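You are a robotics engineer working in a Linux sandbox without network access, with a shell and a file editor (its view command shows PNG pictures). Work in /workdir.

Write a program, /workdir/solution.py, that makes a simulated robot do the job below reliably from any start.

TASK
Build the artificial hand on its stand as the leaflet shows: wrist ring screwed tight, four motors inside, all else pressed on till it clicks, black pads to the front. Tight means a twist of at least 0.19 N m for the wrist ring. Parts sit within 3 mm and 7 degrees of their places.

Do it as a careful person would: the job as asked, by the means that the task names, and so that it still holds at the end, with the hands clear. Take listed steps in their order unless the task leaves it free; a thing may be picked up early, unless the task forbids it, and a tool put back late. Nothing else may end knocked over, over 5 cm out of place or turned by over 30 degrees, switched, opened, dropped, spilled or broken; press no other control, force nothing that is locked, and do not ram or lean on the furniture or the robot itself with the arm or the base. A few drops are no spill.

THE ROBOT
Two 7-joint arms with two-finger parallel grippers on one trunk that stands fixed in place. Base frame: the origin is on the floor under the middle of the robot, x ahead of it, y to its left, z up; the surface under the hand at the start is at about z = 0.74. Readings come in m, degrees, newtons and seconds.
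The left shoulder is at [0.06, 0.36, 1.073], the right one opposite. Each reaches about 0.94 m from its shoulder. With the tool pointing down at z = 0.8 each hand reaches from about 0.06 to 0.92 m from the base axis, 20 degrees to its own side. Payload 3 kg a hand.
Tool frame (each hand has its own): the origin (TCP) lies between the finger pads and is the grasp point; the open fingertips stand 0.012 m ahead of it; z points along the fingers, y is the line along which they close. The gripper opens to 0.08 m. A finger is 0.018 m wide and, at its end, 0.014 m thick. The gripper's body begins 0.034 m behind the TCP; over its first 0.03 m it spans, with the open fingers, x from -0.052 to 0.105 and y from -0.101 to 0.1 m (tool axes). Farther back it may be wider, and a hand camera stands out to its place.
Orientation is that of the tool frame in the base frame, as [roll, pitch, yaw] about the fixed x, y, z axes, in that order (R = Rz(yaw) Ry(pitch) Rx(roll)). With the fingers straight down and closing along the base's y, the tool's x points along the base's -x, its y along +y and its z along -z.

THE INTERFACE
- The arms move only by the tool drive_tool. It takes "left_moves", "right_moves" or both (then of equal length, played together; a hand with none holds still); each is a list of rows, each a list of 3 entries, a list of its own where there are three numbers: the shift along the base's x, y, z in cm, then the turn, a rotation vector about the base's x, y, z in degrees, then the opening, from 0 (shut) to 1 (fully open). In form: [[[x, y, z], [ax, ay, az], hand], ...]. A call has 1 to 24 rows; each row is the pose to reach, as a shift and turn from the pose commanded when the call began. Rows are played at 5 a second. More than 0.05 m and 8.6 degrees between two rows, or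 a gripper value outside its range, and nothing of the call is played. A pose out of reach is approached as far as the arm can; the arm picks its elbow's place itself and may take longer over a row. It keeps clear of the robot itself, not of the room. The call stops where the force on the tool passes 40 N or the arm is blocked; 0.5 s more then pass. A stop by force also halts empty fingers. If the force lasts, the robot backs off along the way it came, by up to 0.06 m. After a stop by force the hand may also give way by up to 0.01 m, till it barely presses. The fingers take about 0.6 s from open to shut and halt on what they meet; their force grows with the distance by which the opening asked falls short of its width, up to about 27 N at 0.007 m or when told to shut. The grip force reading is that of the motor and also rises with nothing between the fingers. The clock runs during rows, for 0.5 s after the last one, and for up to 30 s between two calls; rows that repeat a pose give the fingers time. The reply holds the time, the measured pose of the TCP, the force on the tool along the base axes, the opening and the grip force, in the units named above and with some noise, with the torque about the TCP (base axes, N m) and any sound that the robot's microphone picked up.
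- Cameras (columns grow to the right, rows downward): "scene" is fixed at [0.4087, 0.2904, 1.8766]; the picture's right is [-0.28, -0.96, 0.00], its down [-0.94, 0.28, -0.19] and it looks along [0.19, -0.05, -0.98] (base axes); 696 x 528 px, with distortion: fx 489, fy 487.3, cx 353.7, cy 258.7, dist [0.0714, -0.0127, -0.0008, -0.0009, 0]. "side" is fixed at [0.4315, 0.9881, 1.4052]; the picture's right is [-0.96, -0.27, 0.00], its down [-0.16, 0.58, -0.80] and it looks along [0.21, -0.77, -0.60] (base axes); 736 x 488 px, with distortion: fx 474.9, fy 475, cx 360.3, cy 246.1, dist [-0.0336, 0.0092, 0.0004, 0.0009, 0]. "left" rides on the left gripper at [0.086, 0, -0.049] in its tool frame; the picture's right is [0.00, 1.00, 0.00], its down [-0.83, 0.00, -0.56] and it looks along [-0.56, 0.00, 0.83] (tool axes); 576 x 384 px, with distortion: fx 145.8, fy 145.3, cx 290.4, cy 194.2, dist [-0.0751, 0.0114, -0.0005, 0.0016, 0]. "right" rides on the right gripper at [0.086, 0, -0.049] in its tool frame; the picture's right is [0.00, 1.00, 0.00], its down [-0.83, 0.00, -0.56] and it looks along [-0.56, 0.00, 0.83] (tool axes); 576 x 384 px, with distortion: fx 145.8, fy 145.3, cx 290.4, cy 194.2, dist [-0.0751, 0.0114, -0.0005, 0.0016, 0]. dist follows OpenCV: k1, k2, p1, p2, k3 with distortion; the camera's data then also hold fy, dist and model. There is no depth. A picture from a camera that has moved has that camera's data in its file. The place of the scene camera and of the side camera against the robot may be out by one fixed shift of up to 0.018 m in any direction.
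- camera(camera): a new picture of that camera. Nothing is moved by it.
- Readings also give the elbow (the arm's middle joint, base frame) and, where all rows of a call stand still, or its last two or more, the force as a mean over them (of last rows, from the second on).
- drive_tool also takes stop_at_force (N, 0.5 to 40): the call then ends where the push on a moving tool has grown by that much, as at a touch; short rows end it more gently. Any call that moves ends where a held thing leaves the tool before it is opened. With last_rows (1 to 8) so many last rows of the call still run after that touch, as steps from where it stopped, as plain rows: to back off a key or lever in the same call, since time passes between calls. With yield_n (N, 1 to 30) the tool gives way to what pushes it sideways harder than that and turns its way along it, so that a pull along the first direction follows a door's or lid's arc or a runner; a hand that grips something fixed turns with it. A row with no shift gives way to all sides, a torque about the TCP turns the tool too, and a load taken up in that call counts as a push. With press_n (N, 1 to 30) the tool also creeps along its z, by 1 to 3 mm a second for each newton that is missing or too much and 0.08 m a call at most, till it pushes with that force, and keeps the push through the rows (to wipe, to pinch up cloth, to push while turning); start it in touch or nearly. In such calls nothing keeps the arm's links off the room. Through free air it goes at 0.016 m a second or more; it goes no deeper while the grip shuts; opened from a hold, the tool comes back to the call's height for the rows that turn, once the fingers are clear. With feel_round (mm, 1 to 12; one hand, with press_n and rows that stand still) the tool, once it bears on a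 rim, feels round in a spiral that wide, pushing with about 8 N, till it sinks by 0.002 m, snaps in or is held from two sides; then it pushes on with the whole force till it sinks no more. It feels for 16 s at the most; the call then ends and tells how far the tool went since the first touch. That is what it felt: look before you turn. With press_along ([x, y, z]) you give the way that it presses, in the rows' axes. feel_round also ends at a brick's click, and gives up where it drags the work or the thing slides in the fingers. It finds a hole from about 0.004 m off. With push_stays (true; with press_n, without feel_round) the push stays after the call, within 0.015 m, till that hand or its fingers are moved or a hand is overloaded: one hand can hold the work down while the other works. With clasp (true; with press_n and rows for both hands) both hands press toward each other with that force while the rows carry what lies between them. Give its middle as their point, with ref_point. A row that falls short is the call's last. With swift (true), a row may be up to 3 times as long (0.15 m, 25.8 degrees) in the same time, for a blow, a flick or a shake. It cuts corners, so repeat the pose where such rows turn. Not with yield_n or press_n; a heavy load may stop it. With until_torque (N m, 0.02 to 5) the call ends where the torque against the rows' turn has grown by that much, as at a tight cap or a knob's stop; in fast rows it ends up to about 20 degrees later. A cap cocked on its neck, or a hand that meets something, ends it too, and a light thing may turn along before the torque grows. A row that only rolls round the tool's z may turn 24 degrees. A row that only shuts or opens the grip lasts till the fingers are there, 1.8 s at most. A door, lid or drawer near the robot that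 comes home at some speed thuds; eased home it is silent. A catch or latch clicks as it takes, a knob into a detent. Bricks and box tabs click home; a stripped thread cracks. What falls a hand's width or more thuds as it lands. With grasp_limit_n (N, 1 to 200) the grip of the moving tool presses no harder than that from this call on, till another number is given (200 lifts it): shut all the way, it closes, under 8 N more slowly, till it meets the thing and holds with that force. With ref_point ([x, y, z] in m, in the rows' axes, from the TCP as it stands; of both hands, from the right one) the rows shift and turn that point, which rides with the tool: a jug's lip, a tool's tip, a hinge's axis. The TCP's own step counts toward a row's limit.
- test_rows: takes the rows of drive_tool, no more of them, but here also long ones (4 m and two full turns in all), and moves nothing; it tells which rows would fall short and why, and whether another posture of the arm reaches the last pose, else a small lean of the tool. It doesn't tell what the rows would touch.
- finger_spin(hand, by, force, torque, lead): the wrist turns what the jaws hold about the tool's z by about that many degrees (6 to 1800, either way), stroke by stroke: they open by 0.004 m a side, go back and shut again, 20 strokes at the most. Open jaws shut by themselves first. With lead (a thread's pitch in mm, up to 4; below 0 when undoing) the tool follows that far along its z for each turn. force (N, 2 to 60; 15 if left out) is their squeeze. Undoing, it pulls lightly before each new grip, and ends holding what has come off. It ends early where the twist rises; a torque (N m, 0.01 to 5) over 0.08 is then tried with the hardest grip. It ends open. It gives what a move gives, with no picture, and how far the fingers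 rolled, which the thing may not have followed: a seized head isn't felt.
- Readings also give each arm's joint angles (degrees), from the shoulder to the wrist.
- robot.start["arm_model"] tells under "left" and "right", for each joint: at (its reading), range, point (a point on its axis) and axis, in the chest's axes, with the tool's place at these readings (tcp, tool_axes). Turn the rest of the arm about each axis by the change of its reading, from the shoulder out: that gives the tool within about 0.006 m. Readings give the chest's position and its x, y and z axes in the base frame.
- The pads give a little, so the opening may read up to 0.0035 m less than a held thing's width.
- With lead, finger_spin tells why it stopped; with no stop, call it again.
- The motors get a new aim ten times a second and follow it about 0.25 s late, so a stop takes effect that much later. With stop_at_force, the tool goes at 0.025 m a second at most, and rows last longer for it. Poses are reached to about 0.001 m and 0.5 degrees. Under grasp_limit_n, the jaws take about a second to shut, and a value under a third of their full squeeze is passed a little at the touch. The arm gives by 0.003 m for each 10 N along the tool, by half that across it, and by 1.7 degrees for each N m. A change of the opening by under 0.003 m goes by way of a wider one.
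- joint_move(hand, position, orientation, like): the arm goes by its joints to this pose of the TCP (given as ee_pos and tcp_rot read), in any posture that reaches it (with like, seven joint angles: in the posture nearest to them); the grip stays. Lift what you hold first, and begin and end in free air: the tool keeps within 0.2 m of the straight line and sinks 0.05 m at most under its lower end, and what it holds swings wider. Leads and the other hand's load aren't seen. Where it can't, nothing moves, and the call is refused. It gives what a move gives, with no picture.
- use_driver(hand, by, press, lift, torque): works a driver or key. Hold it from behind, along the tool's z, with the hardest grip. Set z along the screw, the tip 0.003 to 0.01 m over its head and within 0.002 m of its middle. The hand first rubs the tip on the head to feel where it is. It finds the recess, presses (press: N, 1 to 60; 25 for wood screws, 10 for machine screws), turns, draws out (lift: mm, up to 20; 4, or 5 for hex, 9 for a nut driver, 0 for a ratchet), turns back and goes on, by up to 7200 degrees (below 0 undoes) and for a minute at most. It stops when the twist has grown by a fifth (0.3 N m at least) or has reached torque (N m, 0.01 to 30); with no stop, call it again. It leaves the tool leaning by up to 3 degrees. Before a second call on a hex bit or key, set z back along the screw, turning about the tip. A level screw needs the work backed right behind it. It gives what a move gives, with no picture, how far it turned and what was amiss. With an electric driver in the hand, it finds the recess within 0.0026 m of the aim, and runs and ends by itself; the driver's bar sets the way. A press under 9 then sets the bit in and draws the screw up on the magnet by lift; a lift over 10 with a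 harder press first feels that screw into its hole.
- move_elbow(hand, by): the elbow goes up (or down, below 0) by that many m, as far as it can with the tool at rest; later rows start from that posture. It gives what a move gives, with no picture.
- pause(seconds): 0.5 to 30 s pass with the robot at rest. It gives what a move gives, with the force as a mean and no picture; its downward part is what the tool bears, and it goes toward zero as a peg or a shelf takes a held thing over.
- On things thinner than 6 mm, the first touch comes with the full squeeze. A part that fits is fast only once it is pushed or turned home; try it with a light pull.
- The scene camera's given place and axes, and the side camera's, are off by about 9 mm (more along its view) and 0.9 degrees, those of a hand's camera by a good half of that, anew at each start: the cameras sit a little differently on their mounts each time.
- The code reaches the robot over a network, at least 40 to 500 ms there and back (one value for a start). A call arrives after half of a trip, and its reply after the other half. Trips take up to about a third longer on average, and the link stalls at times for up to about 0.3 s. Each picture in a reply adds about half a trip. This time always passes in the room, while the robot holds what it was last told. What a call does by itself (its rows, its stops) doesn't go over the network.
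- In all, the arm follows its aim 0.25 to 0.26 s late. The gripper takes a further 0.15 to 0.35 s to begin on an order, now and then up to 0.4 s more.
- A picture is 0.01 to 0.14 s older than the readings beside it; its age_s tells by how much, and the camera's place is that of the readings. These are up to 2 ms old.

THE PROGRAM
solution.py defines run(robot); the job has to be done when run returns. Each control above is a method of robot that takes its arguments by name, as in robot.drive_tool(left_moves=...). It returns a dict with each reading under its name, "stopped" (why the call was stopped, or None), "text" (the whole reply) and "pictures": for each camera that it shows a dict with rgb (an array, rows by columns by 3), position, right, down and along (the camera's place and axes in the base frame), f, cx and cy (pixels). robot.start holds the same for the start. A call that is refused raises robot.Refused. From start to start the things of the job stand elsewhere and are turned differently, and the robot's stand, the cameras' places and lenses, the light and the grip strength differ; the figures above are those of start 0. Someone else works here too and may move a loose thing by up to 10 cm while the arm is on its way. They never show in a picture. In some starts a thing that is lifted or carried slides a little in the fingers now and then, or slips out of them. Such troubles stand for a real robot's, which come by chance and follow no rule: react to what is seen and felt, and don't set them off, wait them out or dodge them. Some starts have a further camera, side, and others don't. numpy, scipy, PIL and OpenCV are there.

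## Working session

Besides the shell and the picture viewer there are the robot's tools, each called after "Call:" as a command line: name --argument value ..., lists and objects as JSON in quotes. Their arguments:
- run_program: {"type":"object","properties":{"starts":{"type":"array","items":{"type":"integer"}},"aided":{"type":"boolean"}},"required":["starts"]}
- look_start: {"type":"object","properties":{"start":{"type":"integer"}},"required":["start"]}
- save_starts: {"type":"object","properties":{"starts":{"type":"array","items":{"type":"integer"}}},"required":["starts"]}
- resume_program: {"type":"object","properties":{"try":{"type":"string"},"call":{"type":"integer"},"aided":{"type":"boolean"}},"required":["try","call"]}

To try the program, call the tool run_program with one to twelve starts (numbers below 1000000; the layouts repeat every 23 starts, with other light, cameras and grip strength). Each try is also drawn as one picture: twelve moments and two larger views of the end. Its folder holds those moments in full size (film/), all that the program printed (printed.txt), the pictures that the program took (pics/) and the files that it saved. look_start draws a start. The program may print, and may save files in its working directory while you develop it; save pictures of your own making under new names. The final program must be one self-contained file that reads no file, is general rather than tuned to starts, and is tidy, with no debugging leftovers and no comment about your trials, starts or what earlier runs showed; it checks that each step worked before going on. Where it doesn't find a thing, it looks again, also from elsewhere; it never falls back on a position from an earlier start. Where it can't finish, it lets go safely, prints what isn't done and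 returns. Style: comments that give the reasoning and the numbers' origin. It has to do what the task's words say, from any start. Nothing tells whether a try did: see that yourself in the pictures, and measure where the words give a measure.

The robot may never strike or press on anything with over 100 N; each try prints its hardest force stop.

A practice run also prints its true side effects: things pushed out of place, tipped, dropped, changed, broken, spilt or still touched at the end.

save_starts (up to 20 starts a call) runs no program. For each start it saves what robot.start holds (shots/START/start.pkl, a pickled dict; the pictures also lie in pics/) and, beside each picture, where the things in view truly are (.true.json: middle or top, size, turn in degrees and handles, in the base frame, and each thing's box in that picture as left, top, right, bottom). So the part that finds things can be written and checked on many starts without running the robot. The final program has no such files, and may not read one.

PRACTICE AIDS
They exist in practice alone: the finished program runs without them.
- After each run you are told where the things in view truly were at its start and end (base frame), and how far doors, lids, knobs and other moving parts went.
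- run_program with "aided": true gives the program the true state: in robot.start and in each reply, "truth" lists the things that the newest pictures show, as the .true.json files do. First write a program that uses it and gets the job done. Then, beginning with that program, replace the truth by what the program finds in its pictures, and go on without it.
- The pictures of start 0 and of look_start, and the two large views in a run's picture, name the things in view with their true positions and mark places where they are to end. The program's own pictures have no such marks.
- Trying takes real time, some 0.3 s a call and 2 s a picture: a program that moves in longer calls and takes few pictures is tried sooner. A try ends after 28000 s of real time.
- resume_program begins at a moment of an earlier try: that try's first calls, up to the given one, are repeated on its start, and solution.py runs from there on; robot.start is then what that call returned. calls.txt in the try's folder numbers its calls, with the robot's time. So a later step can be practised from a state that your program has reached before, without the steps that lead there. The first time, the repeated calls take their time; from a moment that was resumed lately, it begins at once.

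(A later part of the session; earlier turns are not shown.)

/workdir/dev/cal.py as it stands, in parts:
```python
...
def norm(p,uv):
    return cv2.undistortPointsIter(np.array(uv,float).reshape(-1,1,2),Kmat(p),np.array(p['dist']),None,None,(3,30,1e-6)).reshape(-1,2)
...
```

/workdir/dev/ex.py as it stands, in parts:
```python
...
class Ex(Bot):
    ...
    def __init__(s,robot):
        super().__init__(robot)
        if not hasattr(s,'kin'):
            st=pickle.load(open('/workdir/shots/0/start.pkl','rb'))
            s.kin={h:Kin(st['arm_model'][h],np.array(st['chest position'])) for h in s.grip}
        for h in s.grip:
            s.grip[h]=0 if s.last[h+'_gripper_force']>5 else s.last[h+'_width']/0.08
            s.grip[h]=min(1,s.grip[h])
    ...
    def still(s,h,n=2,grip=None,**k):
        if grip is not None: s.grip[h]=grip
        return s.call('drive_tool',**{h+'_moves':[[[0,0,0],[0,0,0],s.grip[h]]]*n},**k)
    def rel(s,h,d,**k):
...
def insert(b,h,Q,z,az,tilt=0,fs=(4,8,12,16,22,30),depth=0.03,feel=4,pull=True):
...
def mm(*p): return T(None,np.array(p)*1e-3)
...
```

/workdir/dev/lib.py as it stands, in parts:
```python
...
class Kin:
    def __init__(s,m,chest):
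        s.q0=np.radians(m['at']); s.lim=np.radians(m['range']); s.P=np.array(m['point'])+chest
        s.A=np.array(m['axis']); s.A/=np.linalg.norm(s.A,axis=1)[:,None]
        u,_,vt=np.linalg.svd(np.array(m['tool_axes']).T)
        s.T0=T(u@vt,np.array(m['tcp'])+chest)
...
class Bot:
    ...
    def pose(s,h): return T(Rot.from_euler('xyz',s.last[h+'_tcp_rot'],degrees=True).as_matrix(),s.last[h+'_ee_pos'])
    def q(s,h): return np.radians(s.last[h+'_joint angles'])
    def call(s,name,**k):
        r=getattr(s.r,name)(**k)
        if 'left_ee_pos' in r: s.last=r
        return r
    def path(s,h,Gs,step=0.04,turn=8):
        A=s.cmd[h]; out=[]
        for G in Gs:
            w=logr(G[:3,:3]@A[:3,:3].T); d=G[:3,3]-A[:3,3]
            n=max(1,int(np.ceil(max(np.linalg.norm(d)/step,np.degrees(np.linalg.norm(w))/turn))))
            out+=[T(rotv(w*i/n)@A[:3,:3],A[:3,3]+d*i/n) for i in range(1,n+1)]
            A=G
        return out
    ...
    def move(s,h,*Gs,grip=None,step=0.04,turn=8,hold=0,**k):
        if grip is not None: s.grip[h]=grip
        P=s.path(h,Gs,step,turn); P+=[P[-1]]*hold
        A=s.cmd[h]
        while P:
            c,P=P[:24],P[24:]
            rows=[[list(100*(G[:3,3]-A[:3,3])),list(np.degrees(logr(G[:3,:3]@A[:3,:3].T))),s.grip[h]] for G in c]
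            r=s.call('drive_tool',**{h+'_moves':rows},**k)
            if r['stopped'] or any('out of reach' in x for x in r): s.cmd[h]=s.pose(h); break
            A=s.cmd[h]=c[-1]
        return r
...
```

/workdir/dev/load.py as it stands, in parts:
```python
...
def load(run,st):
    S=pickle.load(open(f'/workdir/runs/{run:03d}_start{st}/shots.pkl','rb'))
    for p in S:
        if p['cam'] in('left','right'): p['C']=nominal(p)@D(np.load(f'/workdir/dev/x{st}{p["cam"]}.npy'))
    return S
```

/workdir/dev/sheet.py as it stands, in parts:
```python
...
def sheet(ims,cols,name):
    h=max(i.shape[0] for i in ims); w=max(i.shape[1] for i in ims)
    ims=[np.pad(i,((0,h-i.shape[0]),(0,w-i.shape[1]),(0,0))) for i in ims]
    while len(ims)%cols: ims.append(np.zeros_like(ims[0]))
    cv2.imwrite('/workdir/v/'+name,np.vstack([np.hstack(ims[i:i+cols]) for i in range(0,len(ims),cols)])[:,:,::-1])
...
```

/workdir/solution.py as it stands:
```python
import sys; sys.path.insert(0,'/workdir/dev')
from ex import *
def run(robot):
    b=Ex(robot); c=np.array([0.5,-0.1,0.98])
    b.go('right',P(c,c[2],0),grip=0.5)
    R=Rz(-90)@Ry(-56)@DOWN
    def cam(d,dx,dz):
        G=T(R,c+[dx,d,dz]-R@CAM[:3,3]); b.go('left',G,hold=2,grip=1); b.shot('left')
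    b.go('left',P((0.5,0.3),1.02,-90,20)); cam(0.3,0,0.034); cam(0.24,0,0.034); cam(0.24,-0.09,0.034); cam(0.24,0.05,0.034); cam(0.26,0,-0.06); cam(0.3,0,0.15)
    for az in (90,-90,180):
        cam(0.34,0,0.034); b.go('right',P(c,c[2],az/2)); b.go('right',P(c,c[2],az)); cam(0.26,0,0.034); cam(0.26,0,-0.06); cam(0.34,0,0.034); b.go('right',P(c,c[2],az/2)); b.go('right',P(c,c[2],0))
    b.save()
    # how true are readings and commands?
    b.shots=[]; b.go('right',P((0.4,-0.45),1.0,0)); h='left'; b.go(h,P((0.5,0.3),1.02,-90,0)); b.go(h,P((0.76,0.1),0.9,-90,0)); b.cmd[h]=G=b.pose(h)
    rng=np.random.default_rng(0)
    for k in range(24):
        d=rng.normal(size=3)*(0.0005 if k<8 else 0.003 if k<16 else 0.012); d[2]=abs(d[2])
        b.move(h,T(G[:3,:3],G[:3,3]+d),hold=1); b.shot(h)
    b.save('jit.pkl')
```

```bash
mkdir -p /workdir/src && cd /workdir/src && cat > 00_head.py <<'E'
"""Builds the artificial hand on its stand, in the order of the leaflet.

Lengths are in metres and angles in degrees, but shapes are written in millimetres.
"""
import itertools

import cv2
import numpy as np
from scipy import ndimage
from scipy.optimize import least_squares
from scipy.spatial import ConvexHull
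from scipy.spatial.transform import Rotation

TABLE = 0.74  # height of the table top, from the robot's description
MM = 1e-3
E
cat > 10_geometry.py <<'E'
# ------------------------------------------------------------------------------------------
# Frames. A pose is a 4 x 4 matrix; most helpers also take stacks of them.
# ------------------------------------------------------------------------------------------

def rotation(vector):
    """Rotation matrices of rotation vectors given in radians."""
    vector = np.array(vector, float)
    return Rotation.from_rotvec(vector.reshape(-1, 3)).as_matrix().reshape(vector.shape + (3,))


def rotation_vector(matrix):
    matrix = np.array(matrix, float)
    return Rotation.from_matrix(matrix.reshape(-1, 3, 3)).as_rotvec().reshape(matrix.shape[:-1])


def frame(turn=np.eye(3), place=(0, 0, 0)):
    turn, place = np.asarray(turn, float), np.asarray(place, float)
    pose = np.zeros(np.broadcast_shapes(turn.shape[:-2], place.shape[:-1]) + (4, 4))
    pose[..., :3, :3], pose[..., :3, 3], pose[..., 3, 3] = turn, place, 1
    return pose


def about(axis, degrees):
    """Pose that turns about the axis 'x', 'y' or 'z'."""
    return frame(rotation(np.radians(degrees)[..., None] * np.eye(3)['xyz'.index(axis)]))


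def shift(x, y, z):
    return frame(place=(x, y, z))


def offset(x, y, z):
    """Pose that shifts by millimetres."""
    return shift(x * MM, y * MM, z * MM)


def nudge(step):
    """Pose of a small step: a shift and a rotation vector."""
    return frame(rotation(step[3:]), step[:3])


def inverse(pose):
    return np.linalg.inv(pose)


def carry(pose, points):
    """Points given in a frame, seen from outside it."""
    return points @ np.swapaxes(pose[..., :3, :3], -1, -2) + pose[..., None, :3, 3]


def unit(vectors):
    return vectors / np.maximum(np.linalg.norm(vectors, axis=-1, keepdims=True), 1e-12)


def square_up(matrix):
    """The rotation nearest to a matrix of rounded axes."""
    u, _, vt = np.linalg.svd(matrix)
    return u @ vt


def wrap(degrees):
    return (degrees + 180) % 360 - 180


def angle_between(a, b):
    return np.degrees(np.linalg.norm(rotation_vector(np.swapaxes(a, -1, -2)[..., :3, :3] @ b[..., :3, :3]), axis=-1))


def distance(a, b):
    return np.linalg.norm(a[..., :3, 3] - b[..., :3, 3], axis=-1)


def raised(pose, height):
    return shift(0, 0, height) @ pose


DOWN = about('y', 180)  # fingers straight down, closing along the base's y


def tool_pose(place, heading, tilt=0):
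    """Tool pointing down; its camera looks towards `heading`, and `tilt` leans the fingers that way."""
    return shift(*place) @ about('z', heading) @ about('y', -tilt) @ DOWN


def lean_and_heading(pose):
    """Splits a tool's orientation into its lean from straight down (a rotation vector) and its heading."""
    z = pose[..., :3, 2]
    axis = np.stack([z[..., 1], -z[..., 0], 0 * z[..., 0]], -1)
    lean = unit(axis) * np.arccos(np.clip(-z[..., 2:], -1, 1))
    upright = rotation(-lean) @ pose[..., :3, :3]
    return lean, np.degrees(np.arctan2(-upright[..., 1, 0], -upright[..., 0, 0]))


def blend(a, b, turn=None, step=0.04, count=1):
    """Tool poses from a (left out) to b, near enough to each other to be rows of a move.

    The heading changes by `turn`, which may be the long way round; else by the least amount.
    """
    (lean_a, heading_a), (lean_b, heading_b) = lean_and_heading(a), lean_and_heading(b)
    if turn is None:
        turn = wrap(heading_b - heading_a)
    angle = np.hypot(turn, np.degrees(np.linalg.norm(lean_b - lean_a)))
    count = max(count, int(np.ceil(max(distance(a, b) / step, angle / 7.5))))  # rows may turn 8.6 degrees
    t = np.arange(1, count + 1)[:, None] / count
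    poses = frame(rotation(lean_a + t * (lean_b - lean_a))) @ about('z', heading_a + t[:, 0] * turn) @ DOWN
    poses[:, :3, 3] = a[:3, 3] + t * (b - a)[:3, 3]
    return poses
E
cat > 20_arm.py <<'E'
# ------------------------------------------------------------------------------------------
# The arms
# ------------------------------------------------------------------------------------------

WIDEST = 0.08  # opening of the gripper


class Trouble(Exception):
    """A step didn't go as meant. The job looks again and tries once more."""


class Link:
    """Passes calls to the robot and keeps the newest readings."""

    def __init__(self, robot):
        self.robot = robot
        self.readings = robot.start

    def call(self, name, **arguments):
        try:
            reply = getattr(self.robot, name)(**arguments)
        except self.robot.Refused as refusal:
            raise Trouble(f'{name} was refused: {refusal}')
        if 'left_ee_pos' in reply:
            self.readings = reply
        return reply


class Arm:
    """One arm: its readings, its kinematics and its moves."""

    def __init__(self, link, side):
        self.link, self.side = link, side
        start = link.robot.start
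        model = start['arm_model'][side]
        chest = frame(square_up(np.array(start['chest axes']).T), start['chest position'])
        self.zero = np.radians(model['at'])
        self.limits = np.radians(model['range'])
        self.points = carry(chest, np.array(model['point']))
        self.axes = unit(np.array(model['axis']) @ chest[:3, :3].T)
        self.tool = chest @ frame(square_up(np.array(model['tool_axes']).T), model['tcp'])
        self.shoulder = self.points[0]
        self.opening = WIDEST  # what the fingers were last told

    def read(self, name):
        return self.link.readings[f'{self.side}_{name}']

    @property
    def pose(self):
        return frame(Rotation.from_euler('xyz', self.read('tcp_rot'), degrees=True).as_matrix(), self.read('ee_pos'))

    @property
    def joints(self):
        return np.radians(self.read('joint angles'))

    @property
    def width(self):
        return self.read('width')

    def chain(self, joints):
        """For each row of joint angles: the tool's pose, and a point and the axis of every joint."""
        pose, points, axes = frame(place=np.zeros((len(joints), 3))), [], []
        for i in range(7):
            points.append(carry(pose, self.points[i:i + 1])[:, 0])
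            axes.append(pose[:, :3, :3] @ self.axes[i])
            turn = rotation((joints[:, i] - self.zero[i])[:, None] * self.axes[i])
            pose = pose @ frame(turn, self.points[i] - turn @ self.points[i])
        return pose @ self.tool, np.stack(points, 1), np.stack(axes, 1)

    def stretch(self, goals):
        """Distance from the shoulder to the wrist, which is 0.719 m with the elbow at its stop.

        By the arm model the wrist lies 0.207 m behind the TCP and 0.088 m off the tool's axis.
        """
        span = goals[..., :3, 3] - 0.207 * goals[..., :3, 2] - self.shoulder
        along = (span * goals[..., :3, 2]).sum(-1)
        return np.hypot(along, np.sqrt(np.maximum((span ** 2).sum(-1) - along ** 2, 0)) - 0.088)

    def solve(self, goals):
        """Joint angles for tool poses, with the elbow up, and which of the poses they reach."""
        def bearing(poses):
            span = poses[..., :3, 3] - 0.2 * poses[..., :3, 2] - self.shoulder
            return np.arctan2(span[..., 1], span[..., 0])

        def twist(poses):
            return np.radians(lean_and_heading(poses)[1]) - bearing(poses)

        joints = np.tile(self.zero, (len(goals), 1))
        joints[:, 0] += np.sign(self.axes[0, 2]) * (bearing(goals) - bearing(self.tool))
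        joints[:, [2, 4]] = 0
        roll = self.zero[6] + np.sign(self.axes[6, 2]) * (twist(goals) - twist(self.tool))
        middle = self.limits[6].mean()
        joints[:, 6] = middle + np.radians(wrap(np.degrees(roll - middle)))
        free = np.array([1, 1, 0, 1, 1, 1, 1])  # the third joint would swing the elbow aside
        margin = np.radians([5, 3, 5, 5, 10, 10, 12])  # the arm's own choice of posture differs a little
        for _ in range(25):
            pose, points, axes = self.chain(joints)
            turn = rotation_vector(goals[:, :3, :3] @ np.swapaxes(pose[:, :3, :3], 1, 2))
            error = np.concatenate([(goals - pose)[:, :3, 3], 0.3 * turn], 1)
            rates = np.concatenate([np.cross(axes, pose[:, None, :3, 3] - points), 0.3 * axes], 2) * free[:, None]
            step = (rates @ np.linalg.solve(np.swapaxes(rates, 1, 2) @ rates + 1e-4 * np.eye(6), error[..., None]))[..., 0]
            step /= np.maximum(1, np.abs(step).max(1, keepdims=True) / 0.35)
            joints = np.clip(joints + step, self.limits[:, 0] + margin, self.limits[:, 1] - margin)
        return joints, np.linalg.norm(error, axis=1) < 1 * MM

    def turn_to(self, goal):
        """The change of heading that leads to a pose without winding the last joint past its stop."""
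        turn = wrap(lean_and_heading(goal)[1] - lean_and_heading(self.pose)[1])
        roll = np.sign(self.axes[6, 2]) * np.degrees(self.solve(goal[None])[0][0, 6] - self.joints[6])
        return turn + 360 * round((roll - turn) / 360)

    def rows(self, poses):
        """Rows counted from the measured pose, which takes out the arm's steady error of about 1 mm."""
        now = self.pose
        turns = np.degrees(rotation_vector(poses[:, :3, :3] @ now[:3, :3].T))
        return [[(100 * (pose - now)[:3, 3]).tolist(), turn.tolist(), self.opening / WIDEST]
                for pose, turn in zip(poses, turns)]

    def play(self, poses, settle=0, **options):
        """Goes through the poses and rests `settle` rows at the last. Returns the last reply."""
        poses = np.concatenate([poses] + [poses[-1:]] * settle)
        for part in np.array_split(poses, -(-len(poses) // 22)):  # 22 rows turn less than 180 degrees
            reply = self.link.call('drive_tool', **{f'{self.side}_moves': self.rows(part)}, **options)
            if reply['stopped'] or any('out of reach' in key for key in reply):
                break
        return reply

    def go(self, goal, step=0.04, settle=0, **options):
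        return self.play(blend(self.pose, goal, step=step), settle, **options)

    def stay(self, count=1, **options):
        rows = [[[0, 0, 0], [0, 0, 0], self.opening / WIDEST]] * count
        return self.link.call('drive_tool', **{f'{self.side}_moves': rows}, **options)

    def set_fingers(self, opening):
        self.opening = min(opening, WIDEST)
        return self.stay()
E
cd /workdir && cat > dev/build.py <<'E'
import glob,sys
parts=sorted(glob.glob('/workdir/src/[0-9]*.py'))
src='\n\n'.join(open(p).read() for p in parts)
open('/workdir/dev/sol.py','w').write(src)
if len(sys.argv)>1:
    if sys.argv[1]!='final': src+='\n\n'+open('/workdir/dev/rec.py').read()+'\n\n'+(open(sys.argv[1]).read() if sys.argv[1]!='rec' else '')+'\nrun=recorded(run)\n'
    open('/workdir/solution.py','w').write(src)
E
cat > dev/rec.py <<'E'
import pickle, time as _time, traceback as _tb
class Recorder:
    def __init__(s,robot):
        s.r=robot; s.start=robot.start; s.Refused=robot.Refused; s.f=open('log.pkl','wb'); s.n=0
        pickle.dump(('start',{},robot.start),s.f)
    def __getattr__(s,name):
        def call(**k):
            r=getattr(s.r,name)(**k); s.n+=1; pickle.dump((name,k,r),s.f); s.f.flush(); return r
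        return call
def recorded(f):
    def g(robot):
        t=_time.time(); c=_time.process_time()
        try: f(Recorder(robot))
        except Exception: print(_tb.format_exc())
        print('real s',round(_time.time()-t),'cpu',round(_time.process_time()-c))
    return g
E
cat > dev/survey.py <<'E'
SURVEY = {'right': [(0.57, -0.31, -20, -10), (0.57, -0.13, 20, -10), (0.57, 0.05, -20, -10), (0.70, 0.02, -85, -10), (0.72, -0.13, -25, 5), (0.72, -0.31, 25, 5),
                    (0.76, -0.31, 100, -10), (0.79, -0.26, 160, -20), (0.79, -0.06, 190, -20)],
          'left': [(0.57, 0.62, 20, -10), (0.57, 0.44, -20, -10), (0.57, 0.26, 20, -10), (0.57, 0.10, -20, -10), (0.72, 0.03, 60, -5), (0.72, 0.13, 10, 5), (0.72, 0.28, -25, 5),
                   (0.72, 0.44, 25, 5), (0.72, 0.62, -25, 5), (0.76, 0.62, -130, -15), (0.79, 0.44, -175, -20), (0.79, 0.26, -160, -20), (0.79, 0.08, -190, -20), (0.77, 0.22, -90, -5)]}
def run(robot):
    link=Link(robot); arms={s:Arm(link,s) for s in('left','right')}
    def to(a,G,settle=0):
        r=a.play(blend(a.pose,G,a.turn_to(G)),settle)
        e=distance(a.pose,G)
        if r['stopped'] or e>0.004: print('!!',a.side,G[:3,3],r['stopped'],e,a.read('joint angles'))
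    def park(a): to(a,tool_pose((0.38,np.sign(a.shoulder[1])*0.48,1.05),0))
    park(arms['left']); park(arms['right'])
    link.call('camera',camera='scene')
    for s in('right','left'):
        a=arms[s]
        for i,(x,y,h,t) in enumerate(SURVEY[s]):
            G=tool_pose((x,y,0.875),h,t)
            to(a,G,2); link.call('camera',camera=s)
            q,ok=a.solve(G[None])
            if robot.start.get('dbg',0) or 1: print(s,i,ok[0],np.round(np.degrees(q[0])),np.round(np.degrees(a.joints)),round(float(a.stretch(G)),3))
        if s=='right':
            a.go(raised(a.pose,0.05)); park(a)
    print(link.readings['time'])
E
python dev/build.py dev/survey.py; cat > dev/t.py <<'E'
import sys; sys.path.insert(0,'/workdir/dev')
from sol import *
import pickle
exec(open('/workdir/dev/survey.py').read())
class R: start=pickle.load(open('/workdir/shots/5/start.pkl','rb'))
link=Link(R)
import time
for s in SURVEY:
    a=Arm(link,s); G=np.array([tool_pose((x,y,0.875),h,t) for x,y,h,t in SURVEY[s]]); t=time.time(); q,ok=a.solve(G); print(time.time()-t)
    for g,qq,o in zip(G,q,ok): print(np.round(np.degrees(qq)),o,a.stretch(g).round(3),round(a.turn_to(g)))
t=time.time(); a.solve(np.repeat(G,70,0)); print(time.time()-t)
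E
python dev/t.py
```

```text
0.009090662002563477
[  5.  16.   0. 128.   6.  45.  20.] True 0.459 -20
[ 24.  23.   0. 117.   1.  50.   3.] True 0.509 20
[37. 35.  0. 98. 10. 54. 50.] True 0.586 -20
[ 29.  46.   0.  81.  12.  50. 107.] True 0.642 -85
[20. 38.  0. 94. -5. 44. 48.] True 0.598 -25
[  4.  32.   0. 106.   3.  38. -23.] True 0.557 25
[  6.  40.   0.  90. -13.  50. -86.] True 0.611 100
[   8.   40.    0.   96.  -20.   28. -135.] True 0.592 160
[  23.   48.    0.   82.   -8.   31. -161.] True 0.638 190
0.007001638412475586
[-27.  24.   0. 114.  -1.  51.  -6.] True 0.522 20
[ -8.  16.   0. 127.  -7.  45. -23.] True 0.462 -20
[ 10.  17.   0. 127.   7.  45.  25.] True 0.464 20
[ 27.  24.   0. 114.   1.  51.   6.] True 0.522 -20
[26. 47.  0. 77.  6. 56. 82.] True 0.651 60
[20. 37.  0. 95. -4. 43. 32.] True 0.596 10
[  7.  32.   0. 105.   3.  38. -20.] True 0.56 -25
[ -7.  32.   0. 105.  -3.  38.  20.] True 0.56 25
[-22.  39.   0.  91.   5.  46. -51.] True 0.609 -25
[ -20.   42.    0.   89.  -13.   36. -140.] True 0.615 -130
[  -6.   39.    0.   99.    1.   22. -182.] True 0.582 -175
[   8.   40.    0.   96.  -20.   28. -135.] True 0.592 -160
[  21.   47.    0.   84.   -8.   30. -163.] True 0.631 -190
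[ 12.  44.   0.  81.  -6.  55. -74.] True 0.64 -90
0.07682371139526367
```

Call:
run_program --starts '[1,2]' --aided true

```text
start 1: the program ran to its end; ended at 73 s after 52 calls; force stops 0; side effects: none; picture: runs/017_start1/film.png
truly, at the start (base frame, m): finger motor middle [0.875, 0.624, 0.757], turned -79.0 degrees; finger motor middle [0.836, 0.425, 0.759], turned -96.0 degrees; finger motor middle [0.831, 0.379, 0.759], turned -96.0 degrees; finger motor middle [0.825, 0.333, 0.759], turned -96.0 degrees; wrist ring middle [0.642, 0.203, 0.75], turned -66.0 degrees; hand palm middle [0.831, 0.206, 0.777], turned -99.0 degrees; knuckle bar middle [0.757, -0.033, 0.758], turned -150.0 degrees; finger link middle [0.639, 0.315, 0.765], turned 50.0 degrees; fingertip middle [0.644, 0.12, 0.762], turned 4.0 degrees; finger link middle [0.599, 0.119, 0.765], turned 11.0 degrees; fingertip middle [0.787, -0.186, 0.762], turned -155.0 degrees; finger link middle [0.663, 0.333, 0.75], turned -86.0 degrees; fingertip middle [0.596, -0.029, 0.762], turned 70.0 degrees; finger link middle [0.809, 0.088, 0.777], turned -176.0 degrees; fingertip middle [0.854, -0.085, 0.762], turned 42.0 degrees; thumb link middle [0.65, 0.007, 0.762], turned 167.0 degrees
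truly, at the end (base frame, m): finger motor middle [0.875, 0.624, 0.757], turned -79.0 degrees; finger motor middle [0.836, 0.425, 0.759], turned -96.0 degrees; finger motor middle [0.831, 0.379, 0.759], turned -96.0 degrees; finger motor middle [0.825, 0.333, 0.759], turned -96.0 degrees; wrist ring middle [0.642, 0.203, 0.75], turned -66.0 degrees; hand palm middle [0.899, 0.226, 0.777], turned -85.0 degrees; knuckle bar middle [0.757, -0.033, 0.758], turned -150.0 degrees; finger link middle [0.639, 0.315, 0.765], turned 50.0 degrees; fingertip middle [0.644, 0.12, 0.762], turned 4.0 degrees; finger link middle [0.599, 0.119, 0.765], turned 11.0 degrees; fingertip middle [0.787, -0.186, 0.762], turned -155.0 degrees; finger link middle [0.663, 0.333, 0.75], turned -86.0 degrees; fingertip middle [0.596, -0.029, 0.762], turned 70.0 degrees; finger link middle [0.809, 0.088, 0.777], turned -176.0 degrees; fingertip middle [0.854, -0.085, 0.762], turned 42.0 degrees; thumb link middle [0.65, 0.007, 0.762], turned 167.0 degrees
right 0 True [  5.  16.   0. 128.   6.  45.  20.] [ 15.  16. -11. 128.  10.  46.  17.] 0.459
right 1 True [ 24.  23.   0. 117.   1.  50.   3.] [ 24.  22.  -0. 117.   1.  50.   3.] 0.509
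right 2 True [37. 35.  0. 98. 10. 54. 50.] [37. 34.  0. 98. 10. 54. 51.] 0.586
right 3 True [ 29.  46.   0.  81.  12.  50. 107.] [ 38.  46. -12.  80.  23.  52. 101.] 0.642
right 4 True [20. 38.  0. 95. -5. 44. 48.] [ 29.  38. -10.  94.   4.  45.  43.] 0.598
right 5 True [  4.  32.   0. 106.   3.  38. -23.] [  4.  32.   1. 106.   2.  38. -23.] 0.557
right 6 True [  6.  40.   0.  91. -13.  50. -86.] [ -0.  40.   8.  90. -19.  51. -82.] 0.611
right 7 True [   8.   40.    0.   96.  -20.   28. -135.] [  -5.   41.   15.   95.  -36.   32. -126.] 0.592
right 8 True [  23.   48.    0.   82.   -8.   31. -161.] [   4.   52.   25.   80.  -38.   36. -145.] 0.638
left 0 True [-27.  24.   0. 114.  -1.  51.  -6.] [-10.  25. -17. 114.   7.  52. -12.] 0.522
left 1 True [ -8.  16.   0. 127.  -7.  45. -23.] [ -0.  16.  -8. 128.  -3.  45. -25.] 0.461
left 2 True [ 10.  17.   0. 127.   7.  45.  25.] [ 13.  17.  -3. 127.   8.  45.  24.] 0.464
left 3 True [ 27.  24.   0. 114.   1.  51.   6.] [ 21.  24.   6. 114.  -2.  52.   8.] 0.522
left 4 True [26. 47.  0. 77.  6. 56. 82.] [30. 47. -6. 78. 11. 57. 80.] 0.651
left 5 True [20. 37.  0. 95. -4. 43. 32.] [21. 37. -2. 96. -2. 43. 31.] 0.595
left 6 True [  7.  32.   0. 105.   3.  38. -20.] [  2.  32.   6. 105.  -2.  39. -17.] 0.56
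left 7 True [ -7.  32.   0. 105.  -3.  38.  20.] [  0.  32.  -7. 105.   4.  38.  16.] 0.56
left 8 True [-22.  39.   0.  91.   5.  46. -51.] [-24.  40.   3.  91.   2.  46. -48.] 0.609
left 9 True [ -19.   42.    0.   89.  -13.   36. -140.] [ -32.   43.   14.   89.  -27.   38. -132.] 0.615
left 10 True [  -6.   39.    0.   99.    1.   22. -182.] [ -31.   43.   27.   97.  -35.   27. -160.] 0.582
left 11 True [   8.   40.    0.   96.  -20.   28. -135.] [  -6.   41.   16.   95.  -38.   32. -125.] 0.592
left 12 True [  21.   47.    0.   85.   -8.   30. -163.] [   1.   50.   26.   82.  -40.   36. -145.] 0.63
left 13 True [ 12.  44.   0.  81.  -6.  55. -74.] [  3.  45.  12.  81. -16.  56. -70.] 0.639
73.1
real s 90 cpu 1

start 2: the program ran to its end; ended at 71 s after 52 calls; force stops 0; side effects: none; picture: runs/017_start2/film.png
truly, at the start (base frame, m): finger motor middle [0.713, 0.642, 0.757], turned 21.0 degrees; finger motor middle [0.739, 0.452, 0.759], turned -94.0 degrees; finger motor middle [0.736, 0.406, 0.759], turned -94.0 degrees; finger motor middle [0.733, 0.36, 0.759], turned -94.0 degrees; wrist ring middle [0.644, 0.26, 0.75], turned 116.0 degrees; hand palm middle [0.855, 0.29, 0.777], turned 74.0 degrees; knuckle bar middle [0.791, 0.023, 0.758], turned -116.0 degrees; finger link middle [0.582, 0.293, 0.765], turned 121.0 degrees; fingertip middle [0.745, -0.118, 0.762], turned -45.0 degrees; finger link middle [0.56, 0.394, 0.765], turned -106.0 degrees; fingertip middle [0.59, 0.192, 0.762], turned 145.0 degrees; finger link middle [0.572, 0.435, 0.765], turned -125.0 degrees; fingertip middle [0.545, -0.222, 0.762], turned -7.0 degrees; finger link middle [0.641, 0.373, 0.775], turned -37.0 degrees; fingertip middle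 [0.708, -0.186, 0.762], turned 137.0 degrees; thumb link middle [0.616, 0.62, 0.762], turned 157.0 degrees
truly, at the end (base frame, m): finger motor middle [0.713, 0.642, 0.757], turned 21.0 degrees; finger motor middle [0.739, 0.452, 0.759], turned -94.0 degrees; finger motor middle [0.736, 0.406, 0.759], turned -94.0 degrees; finger motor middle [0.733, 0.36, 0.759], turned -94.0 degrees; wrist ring middle [0.644, 0.26, 0.75], turned 116.0 degrees; hand palm middle [0.855, 0.29, 0.777], turned 74.0 degrees; knuckle bar middle [0.791, 0.023, 0.758], turned -116.0 degrees; finger link middle [0.582, 0.293, 0.765], turned 121.0 degrees; fingertip middle [0.745, -0.118, 0.762], turned -45.0 degrees; finger link middle [0.56, 0.394, 0.765], turned -106.0 degrees; fingertip middle [0.59, 0.192, 0.762], turned 145.0 degrees; finger link middle [0.572, 0.435, 0.765], turned -125.0 degrees; fingertip middle [0.545, -0.222, 0.762], turned -7.0 degrees; finger link middle [0.641, 0.373, 0.775], turned -37.0 degrees; fingertip middle [0.708, -0.186, 0.762], turned 137.0 degrees; thumb link middle [0.616, 0.62, 0.762], turned 157.0 degrees
right 0 True [  5.  16.   0. 128.   6.  45.  20.] [  9.  16.  -4. 127.   7.  46.  19.] 0.459
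right 1 True [ 24.  22.   0. 117.   1.  50.   3.] [ 19.  22.   6. 117.  -2.  50.   6.] 0.509
right 2 True [37. 35.  0. 98. 10. 54. 50.] [32. 35.  5. 98.  7. 53. 53.] 0.586
right 3 True [ 29.  46.   0.  81.  12.  50. 107.] [ 34.  46.  -6.  81.  18.  51. 104.] 0.642
right 4 True [20. 38.  0. 95. -5. 44. 48.] [24. 38. -5. 94. -1. 44. 46.] 0.598
right 5 True [  4.  31.   0. 106.   3.  38. -23.] [ -2.  32.   6. 106.  -2.  38. -20.] 0.557
right 6 True [  6.  40.   0.  91. -13.  50. -86.] [ -4.  41.  13.  90. -23.  52. -80.] 0.611
right 7 True [   8.   40.    0.   96.  -20.   28. -135.] [  -8.   42.   20.   94.  -40.   33. -124.] 0.592
right 8 True [  23.   48.    0.   82.   -8.   31. -161.] [   2.   53.   28.   79.  -42.   38. -144.] 0.638
left 0 True [-27.  24.   0. 114.  -1.  51.  -6.] [-13.  25. -14. 114.   6.  52. -11.] 0.522
left 1 True [ -8.  16.   0. 127.  -7.  45. -23.] [ -3.  16.  -5. 128.  -4.  45. -24.] 0.461
left 2 True [ 10.  17.   0. 127.   7.  45.  25.] [ 10.  17.  -0. 127.   7.  46.  25.] 0.464
left 3 True [ 27.  24.   0. 114.   1.  51.   6.] [ 18.  24.   9. 114.  -3.  52.   9.] 0.522
left 4 True [26. 47.  0. 77.  6. 56. 82.] [28. 47. -4. 77. 10. 57. 80.] 0.651
left 5 True [20. 37.  0. 95. -4. 43. 32.] [20. 37.  0. 96. -4. 43. 32.] 0.595
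left 6 True [  7.  32.   0. 105.   3.  38. -20.] [ -0.  32.   8. 105.  -4.  38. -16.] 0.56
left 7 True [ -7.  32.   0. 105.  -3.  38.  20.] [ -1.  32.  -6. 105.   2.  38.  17.] 0.56
left 8 True [-22.  39.   0.  91.   5.  46. -51.] [-26.  40.   5.  91.   1.  46. -48.] 0.609
left 9 True [ -20.   42.    0.   89.  -13.   36. -140.] [ -32.   44.   16.   88.  -28.   39. -132.] 0.615
left 10 True [  -6.   39.    0.   99.    1.   22. -182.] [ -32.   43.   28.   98.  -36.   27. -159.] 0.582
left 11 True [   8.   40.    0.   96.  -20.   28. -135.] [  -8.   42.   19.   94.  -41.   33. -123.] 0.592
left 12 True [  21.   46.    0.   85.   -8.   30. -163.] [  -2.   51.   29.   83.  -42.   36. -144.] 0.63
left 13 True [ 12.  44.   0.  81.  -6.  55. -74.] [  1.  46.  14.  80. -18.  57. -68.] 0.639
71.2
real s 88 cpu 1
```

```bash
cat /workdir/runs/017_start1/printed.txt
```

```text
right 0 True [  5.  16.   0. 128.   6.  45.  20.] [ 15.  16. -11. 128.  10.  46.  17.] 0.459
right 1 True [ 24.  23.   0. 117.   1.  50.   3.] [ 24.  22.  -0. 117.   1.  50.   3.] 0.509
right 2 True [37. 35.  0. 98. 10. 54. 50.] [37. 34.  0. 98. 10. 54. 51.] 0.586
right 3 True [ 29.  46.   0.  81.  12.  50. 107.] [ 38.  46. -12.  80.  23.  52. 101.] 0.642
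right 4 True [20. 38.  0. 95. -5. 44. 48.] [ 29.  38. -10.  94.   4.  45.  43.] 0.598
right 5 True [  4.  32.   0. 106.   3.  38. -23.] [  4.  32.   1. 106.   2.  38. -23.] 0.557
right 6 True [  6.  40.   0.  91. -13.  50. -86.] [ -0.  40.   8.  90. -19.  51. -82.] 0.611
right 7 True [   8.   40.    0.   96.  -20.   28. -135.] [  -5.   41.   15.   95.  -36.   32. -126.] 0.592
right 8 True [  23.   48.    0.   82.   -8.   31. -161.] [   4.   52.   25.   80.  -38.   36. -145.] 0.638
left 0 True [-27.  24.   0. 114.  -1.  51.  -6.] [-10.  25. -17. 114.   7.  52. -12.] 0.522
left 1 True [ -8.  16.   0. 127.  -7.  45. -23.] [ -0.  16.  -8. 128.  -3.  45. -25.] 0.461
left 2 True [ 10.  17.   0. 127.   7.  45.  25.] [ 13.  17.  -3. 127.   8.  45.  24.] 0.464
left 3 True [ 27.  24.   0. 114.   1.  51.   6.] [ 21.  24.   6. 114.  -2.  52.   8.] 0.522
left 4 True [26. 47.  0. 77.  6. 56. 82.] [30. 47. -6. 78. 11. 57. 80.] 0.651
left 5 True [20. 37.  0. 95. -4. 43. 32.] [21. 37. -2. 96. -2. 43. 31.] 0.595
left 6 True [  7.  32.   0. 105.   3.  38. -20.] [  2.  32.   6. 105.  -2.  39. -17.] 0.56
left 7 True [ -7.  32.   0. 105.  -3.  38.  20.] [  0.  32.  -7. 105.   4.  38.  16.] 0.56
left 8 True [-22.  39.   0.  91.   5.  46. -51.] [-24.  40.   3.  91.   2.  46. -48.] 0.609
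left 9 True [ -19.   42.    0.   89.  -13.   36. -140.] [ -32.   43.   14.   89.  -27.   38. -132.] 0.615
left 10 True [  -6.   39.    0.   99.    1.   22. -182.] [ -31.   43.   27.   97.  -35.   27. -160.] 0.582
left 11 True [   8.   40.    0.   96.  -20.   28. -135.] [  -6.   41.   16.   95.  -38.   32. -125.] 0.592
left 12 True [  21.   47.    0.   85.   -8.   30. -163.] [   1.   50.   26.   82.  -40.   36. -145.] 0.63
left 13 True [ 12.  44.   0.  81.  -6.  55. -74.] [  3.  45.  12.  81. -16.  56. -70.] 0.639
73.1
real s 90 cpu 1
```

```bash
cd /workdir/dev; cat > data.py <<'E'
import sys,glob,pickle; sys.path.insert(0,'/workdir/dev')
import numpy as np, cv2
from sheet import sheet
def log(path):
    out=[]
    with open(path if path.endswith('.pkl') else path+'/log.pkl','rb') as f:
        while True:
            try: out.append(pickle.load(f))
            except (EOFError,pickle.UnpicklingError): return out
E
cat > t.py <<'E'
from data import *
L=log('/workdir/runs/017_start1')
P=[r['pictures'][k['camera']] for n,k,r in L if n=='camera'][1:]
print(len(P), [p['age_s'] for p in P])
sheet([p['rgb'][:320][::-1,::-1] for p in P[:12]],3,'a.png'); sheet([p['rgb'][:320][::-1,::-1] for p in P[12:]],3,'b.png')
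for i,(n,k,r) in enumerate(L):
    t=[t for t in r.get('truth') or [] if t['name']=='hand palm']
    if t and n=='camera': print(i,L[i-1][2]['left_ee_pos'],L[i-1][2]['right_ee_pos'],t[0]['centre'])
E
python t.py
```

```text
23 [0.118, 0.108, 0.107, 0.123, 0.12, 0.118, 0.113, 0.119, 0.118, 0.138, 0.128, 0.113, 0.113, 0.131, 0.105, 0.126, 0.134, 0.109, 0.11, 0.118, 0.118, 0.128, 0.11]
3 [0.3796, 0.4796, 1.05] [0.3786, -0.4783, 1.0489] [0.831, 0.206, 0.777]
5 [0.3792, 0.4799, 1.0501] [0.5711, -0.3108, 0.8763] [0.831, 0.206, 0.777]
7 [0.3794, 0.4796, 1.05] [0.5709, -0.1293, 0.8752] [0.831, 0.206, 0.777]
9 [0.3794, 0.4795, 1.05] [0.5689, 0.0484, 0.8762] [0.831, 0.206, 0.777]
11 [0.3794, 0.4795, 1.0501] [0.6998, 0.0199, 0.8734] [0.831, 0.206, 0.777]
13 [0.3796, 0.4794, 1.05] [0.7211, -0.1292, 0.8762] [0.831, 0.206, 0.777]
15 [0.3794, 0.4794, 1.05] [0.7196, -0.3104, 0.8736] [0.831, 0.206, 0.777]
17 [0.3795, 0.4795, 1.05] [0.7596, -0.3097, 0.875] [0.831, 0.206, 0.777]
19 [0.3794, 0.4795, 1.05] [0.7899, -0.2608, 0.8761] [0.831, 0.206, 0.777]
21 [0.3793, 0.4797, 1.05] [0.7902, -0.0591, 0.8748] [0.831, 0.206, 0.777]
26 [0.5696, 0.619, 0.8758] [0.3785, -0.4789, 1.0504] [0.831, 0.206, 0.777]
28 [0.5701, 0.4406, 0.8743] [0.3785, -0.4787, 1.0504] [0.831, 0.206, 0.777]
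30 [0.5709, 0.2591, 0.8731] [0.3786, -0.4788, 1.0504] [0.831, 0.206, 0.777]
32 [0.5716, 0.1011, 0.8776] [0.3786, -0.4787, 1.0504] [0.831, 0.206, 0.777]
34 [0.718, 0.0297, 0.874] [0.3786, -0.4787, 1.0504] [0.831, 0.206, 0.777]
36 [0.7207, 0.1306, 0.8754] [0.3788, -0.4787, 1.0504] [0.831, 0.206, 0.777]
38 [0.7202, 0.2812, 0.8749] [0.379, -0.4785, 1.0503] [0.831, 0.206, 0.777]
40 [0.7207, 0.4394, 0.8757] [0.3789, -0.4787, 1.0504] [0.831, 0.206, 0.777]
42 [0.7203, 0.6181, 0.8742] [0.3788, -0.4788, 1.0503] [0.831, 0.206, 0.777]
44 [0.7587, 0.6213, 0.8752] [0.3788, -0.4789, 1.0503] [0.831, 0.206, 0.777]
46 [0.7912, 0.4405, 0.8752] [0.3787, -0.4789, 1.0503] [0.831, 0.206, 0.777]
48 [0.7888, 0.2611, 0.8738] [0.3786, -0.4791, 1.0504] [0.899, 0.226, 0.777]
50 [0.7899, 0.0797, 0.8763] [0.3787, -0.4789, 1.0504] [0.899, 0.226, 0.777]
52 [0.7704, 0.2195, 0.875] [0.3788, -0.4788, 1.0504] [0.899, 0.226, 0.777]
```

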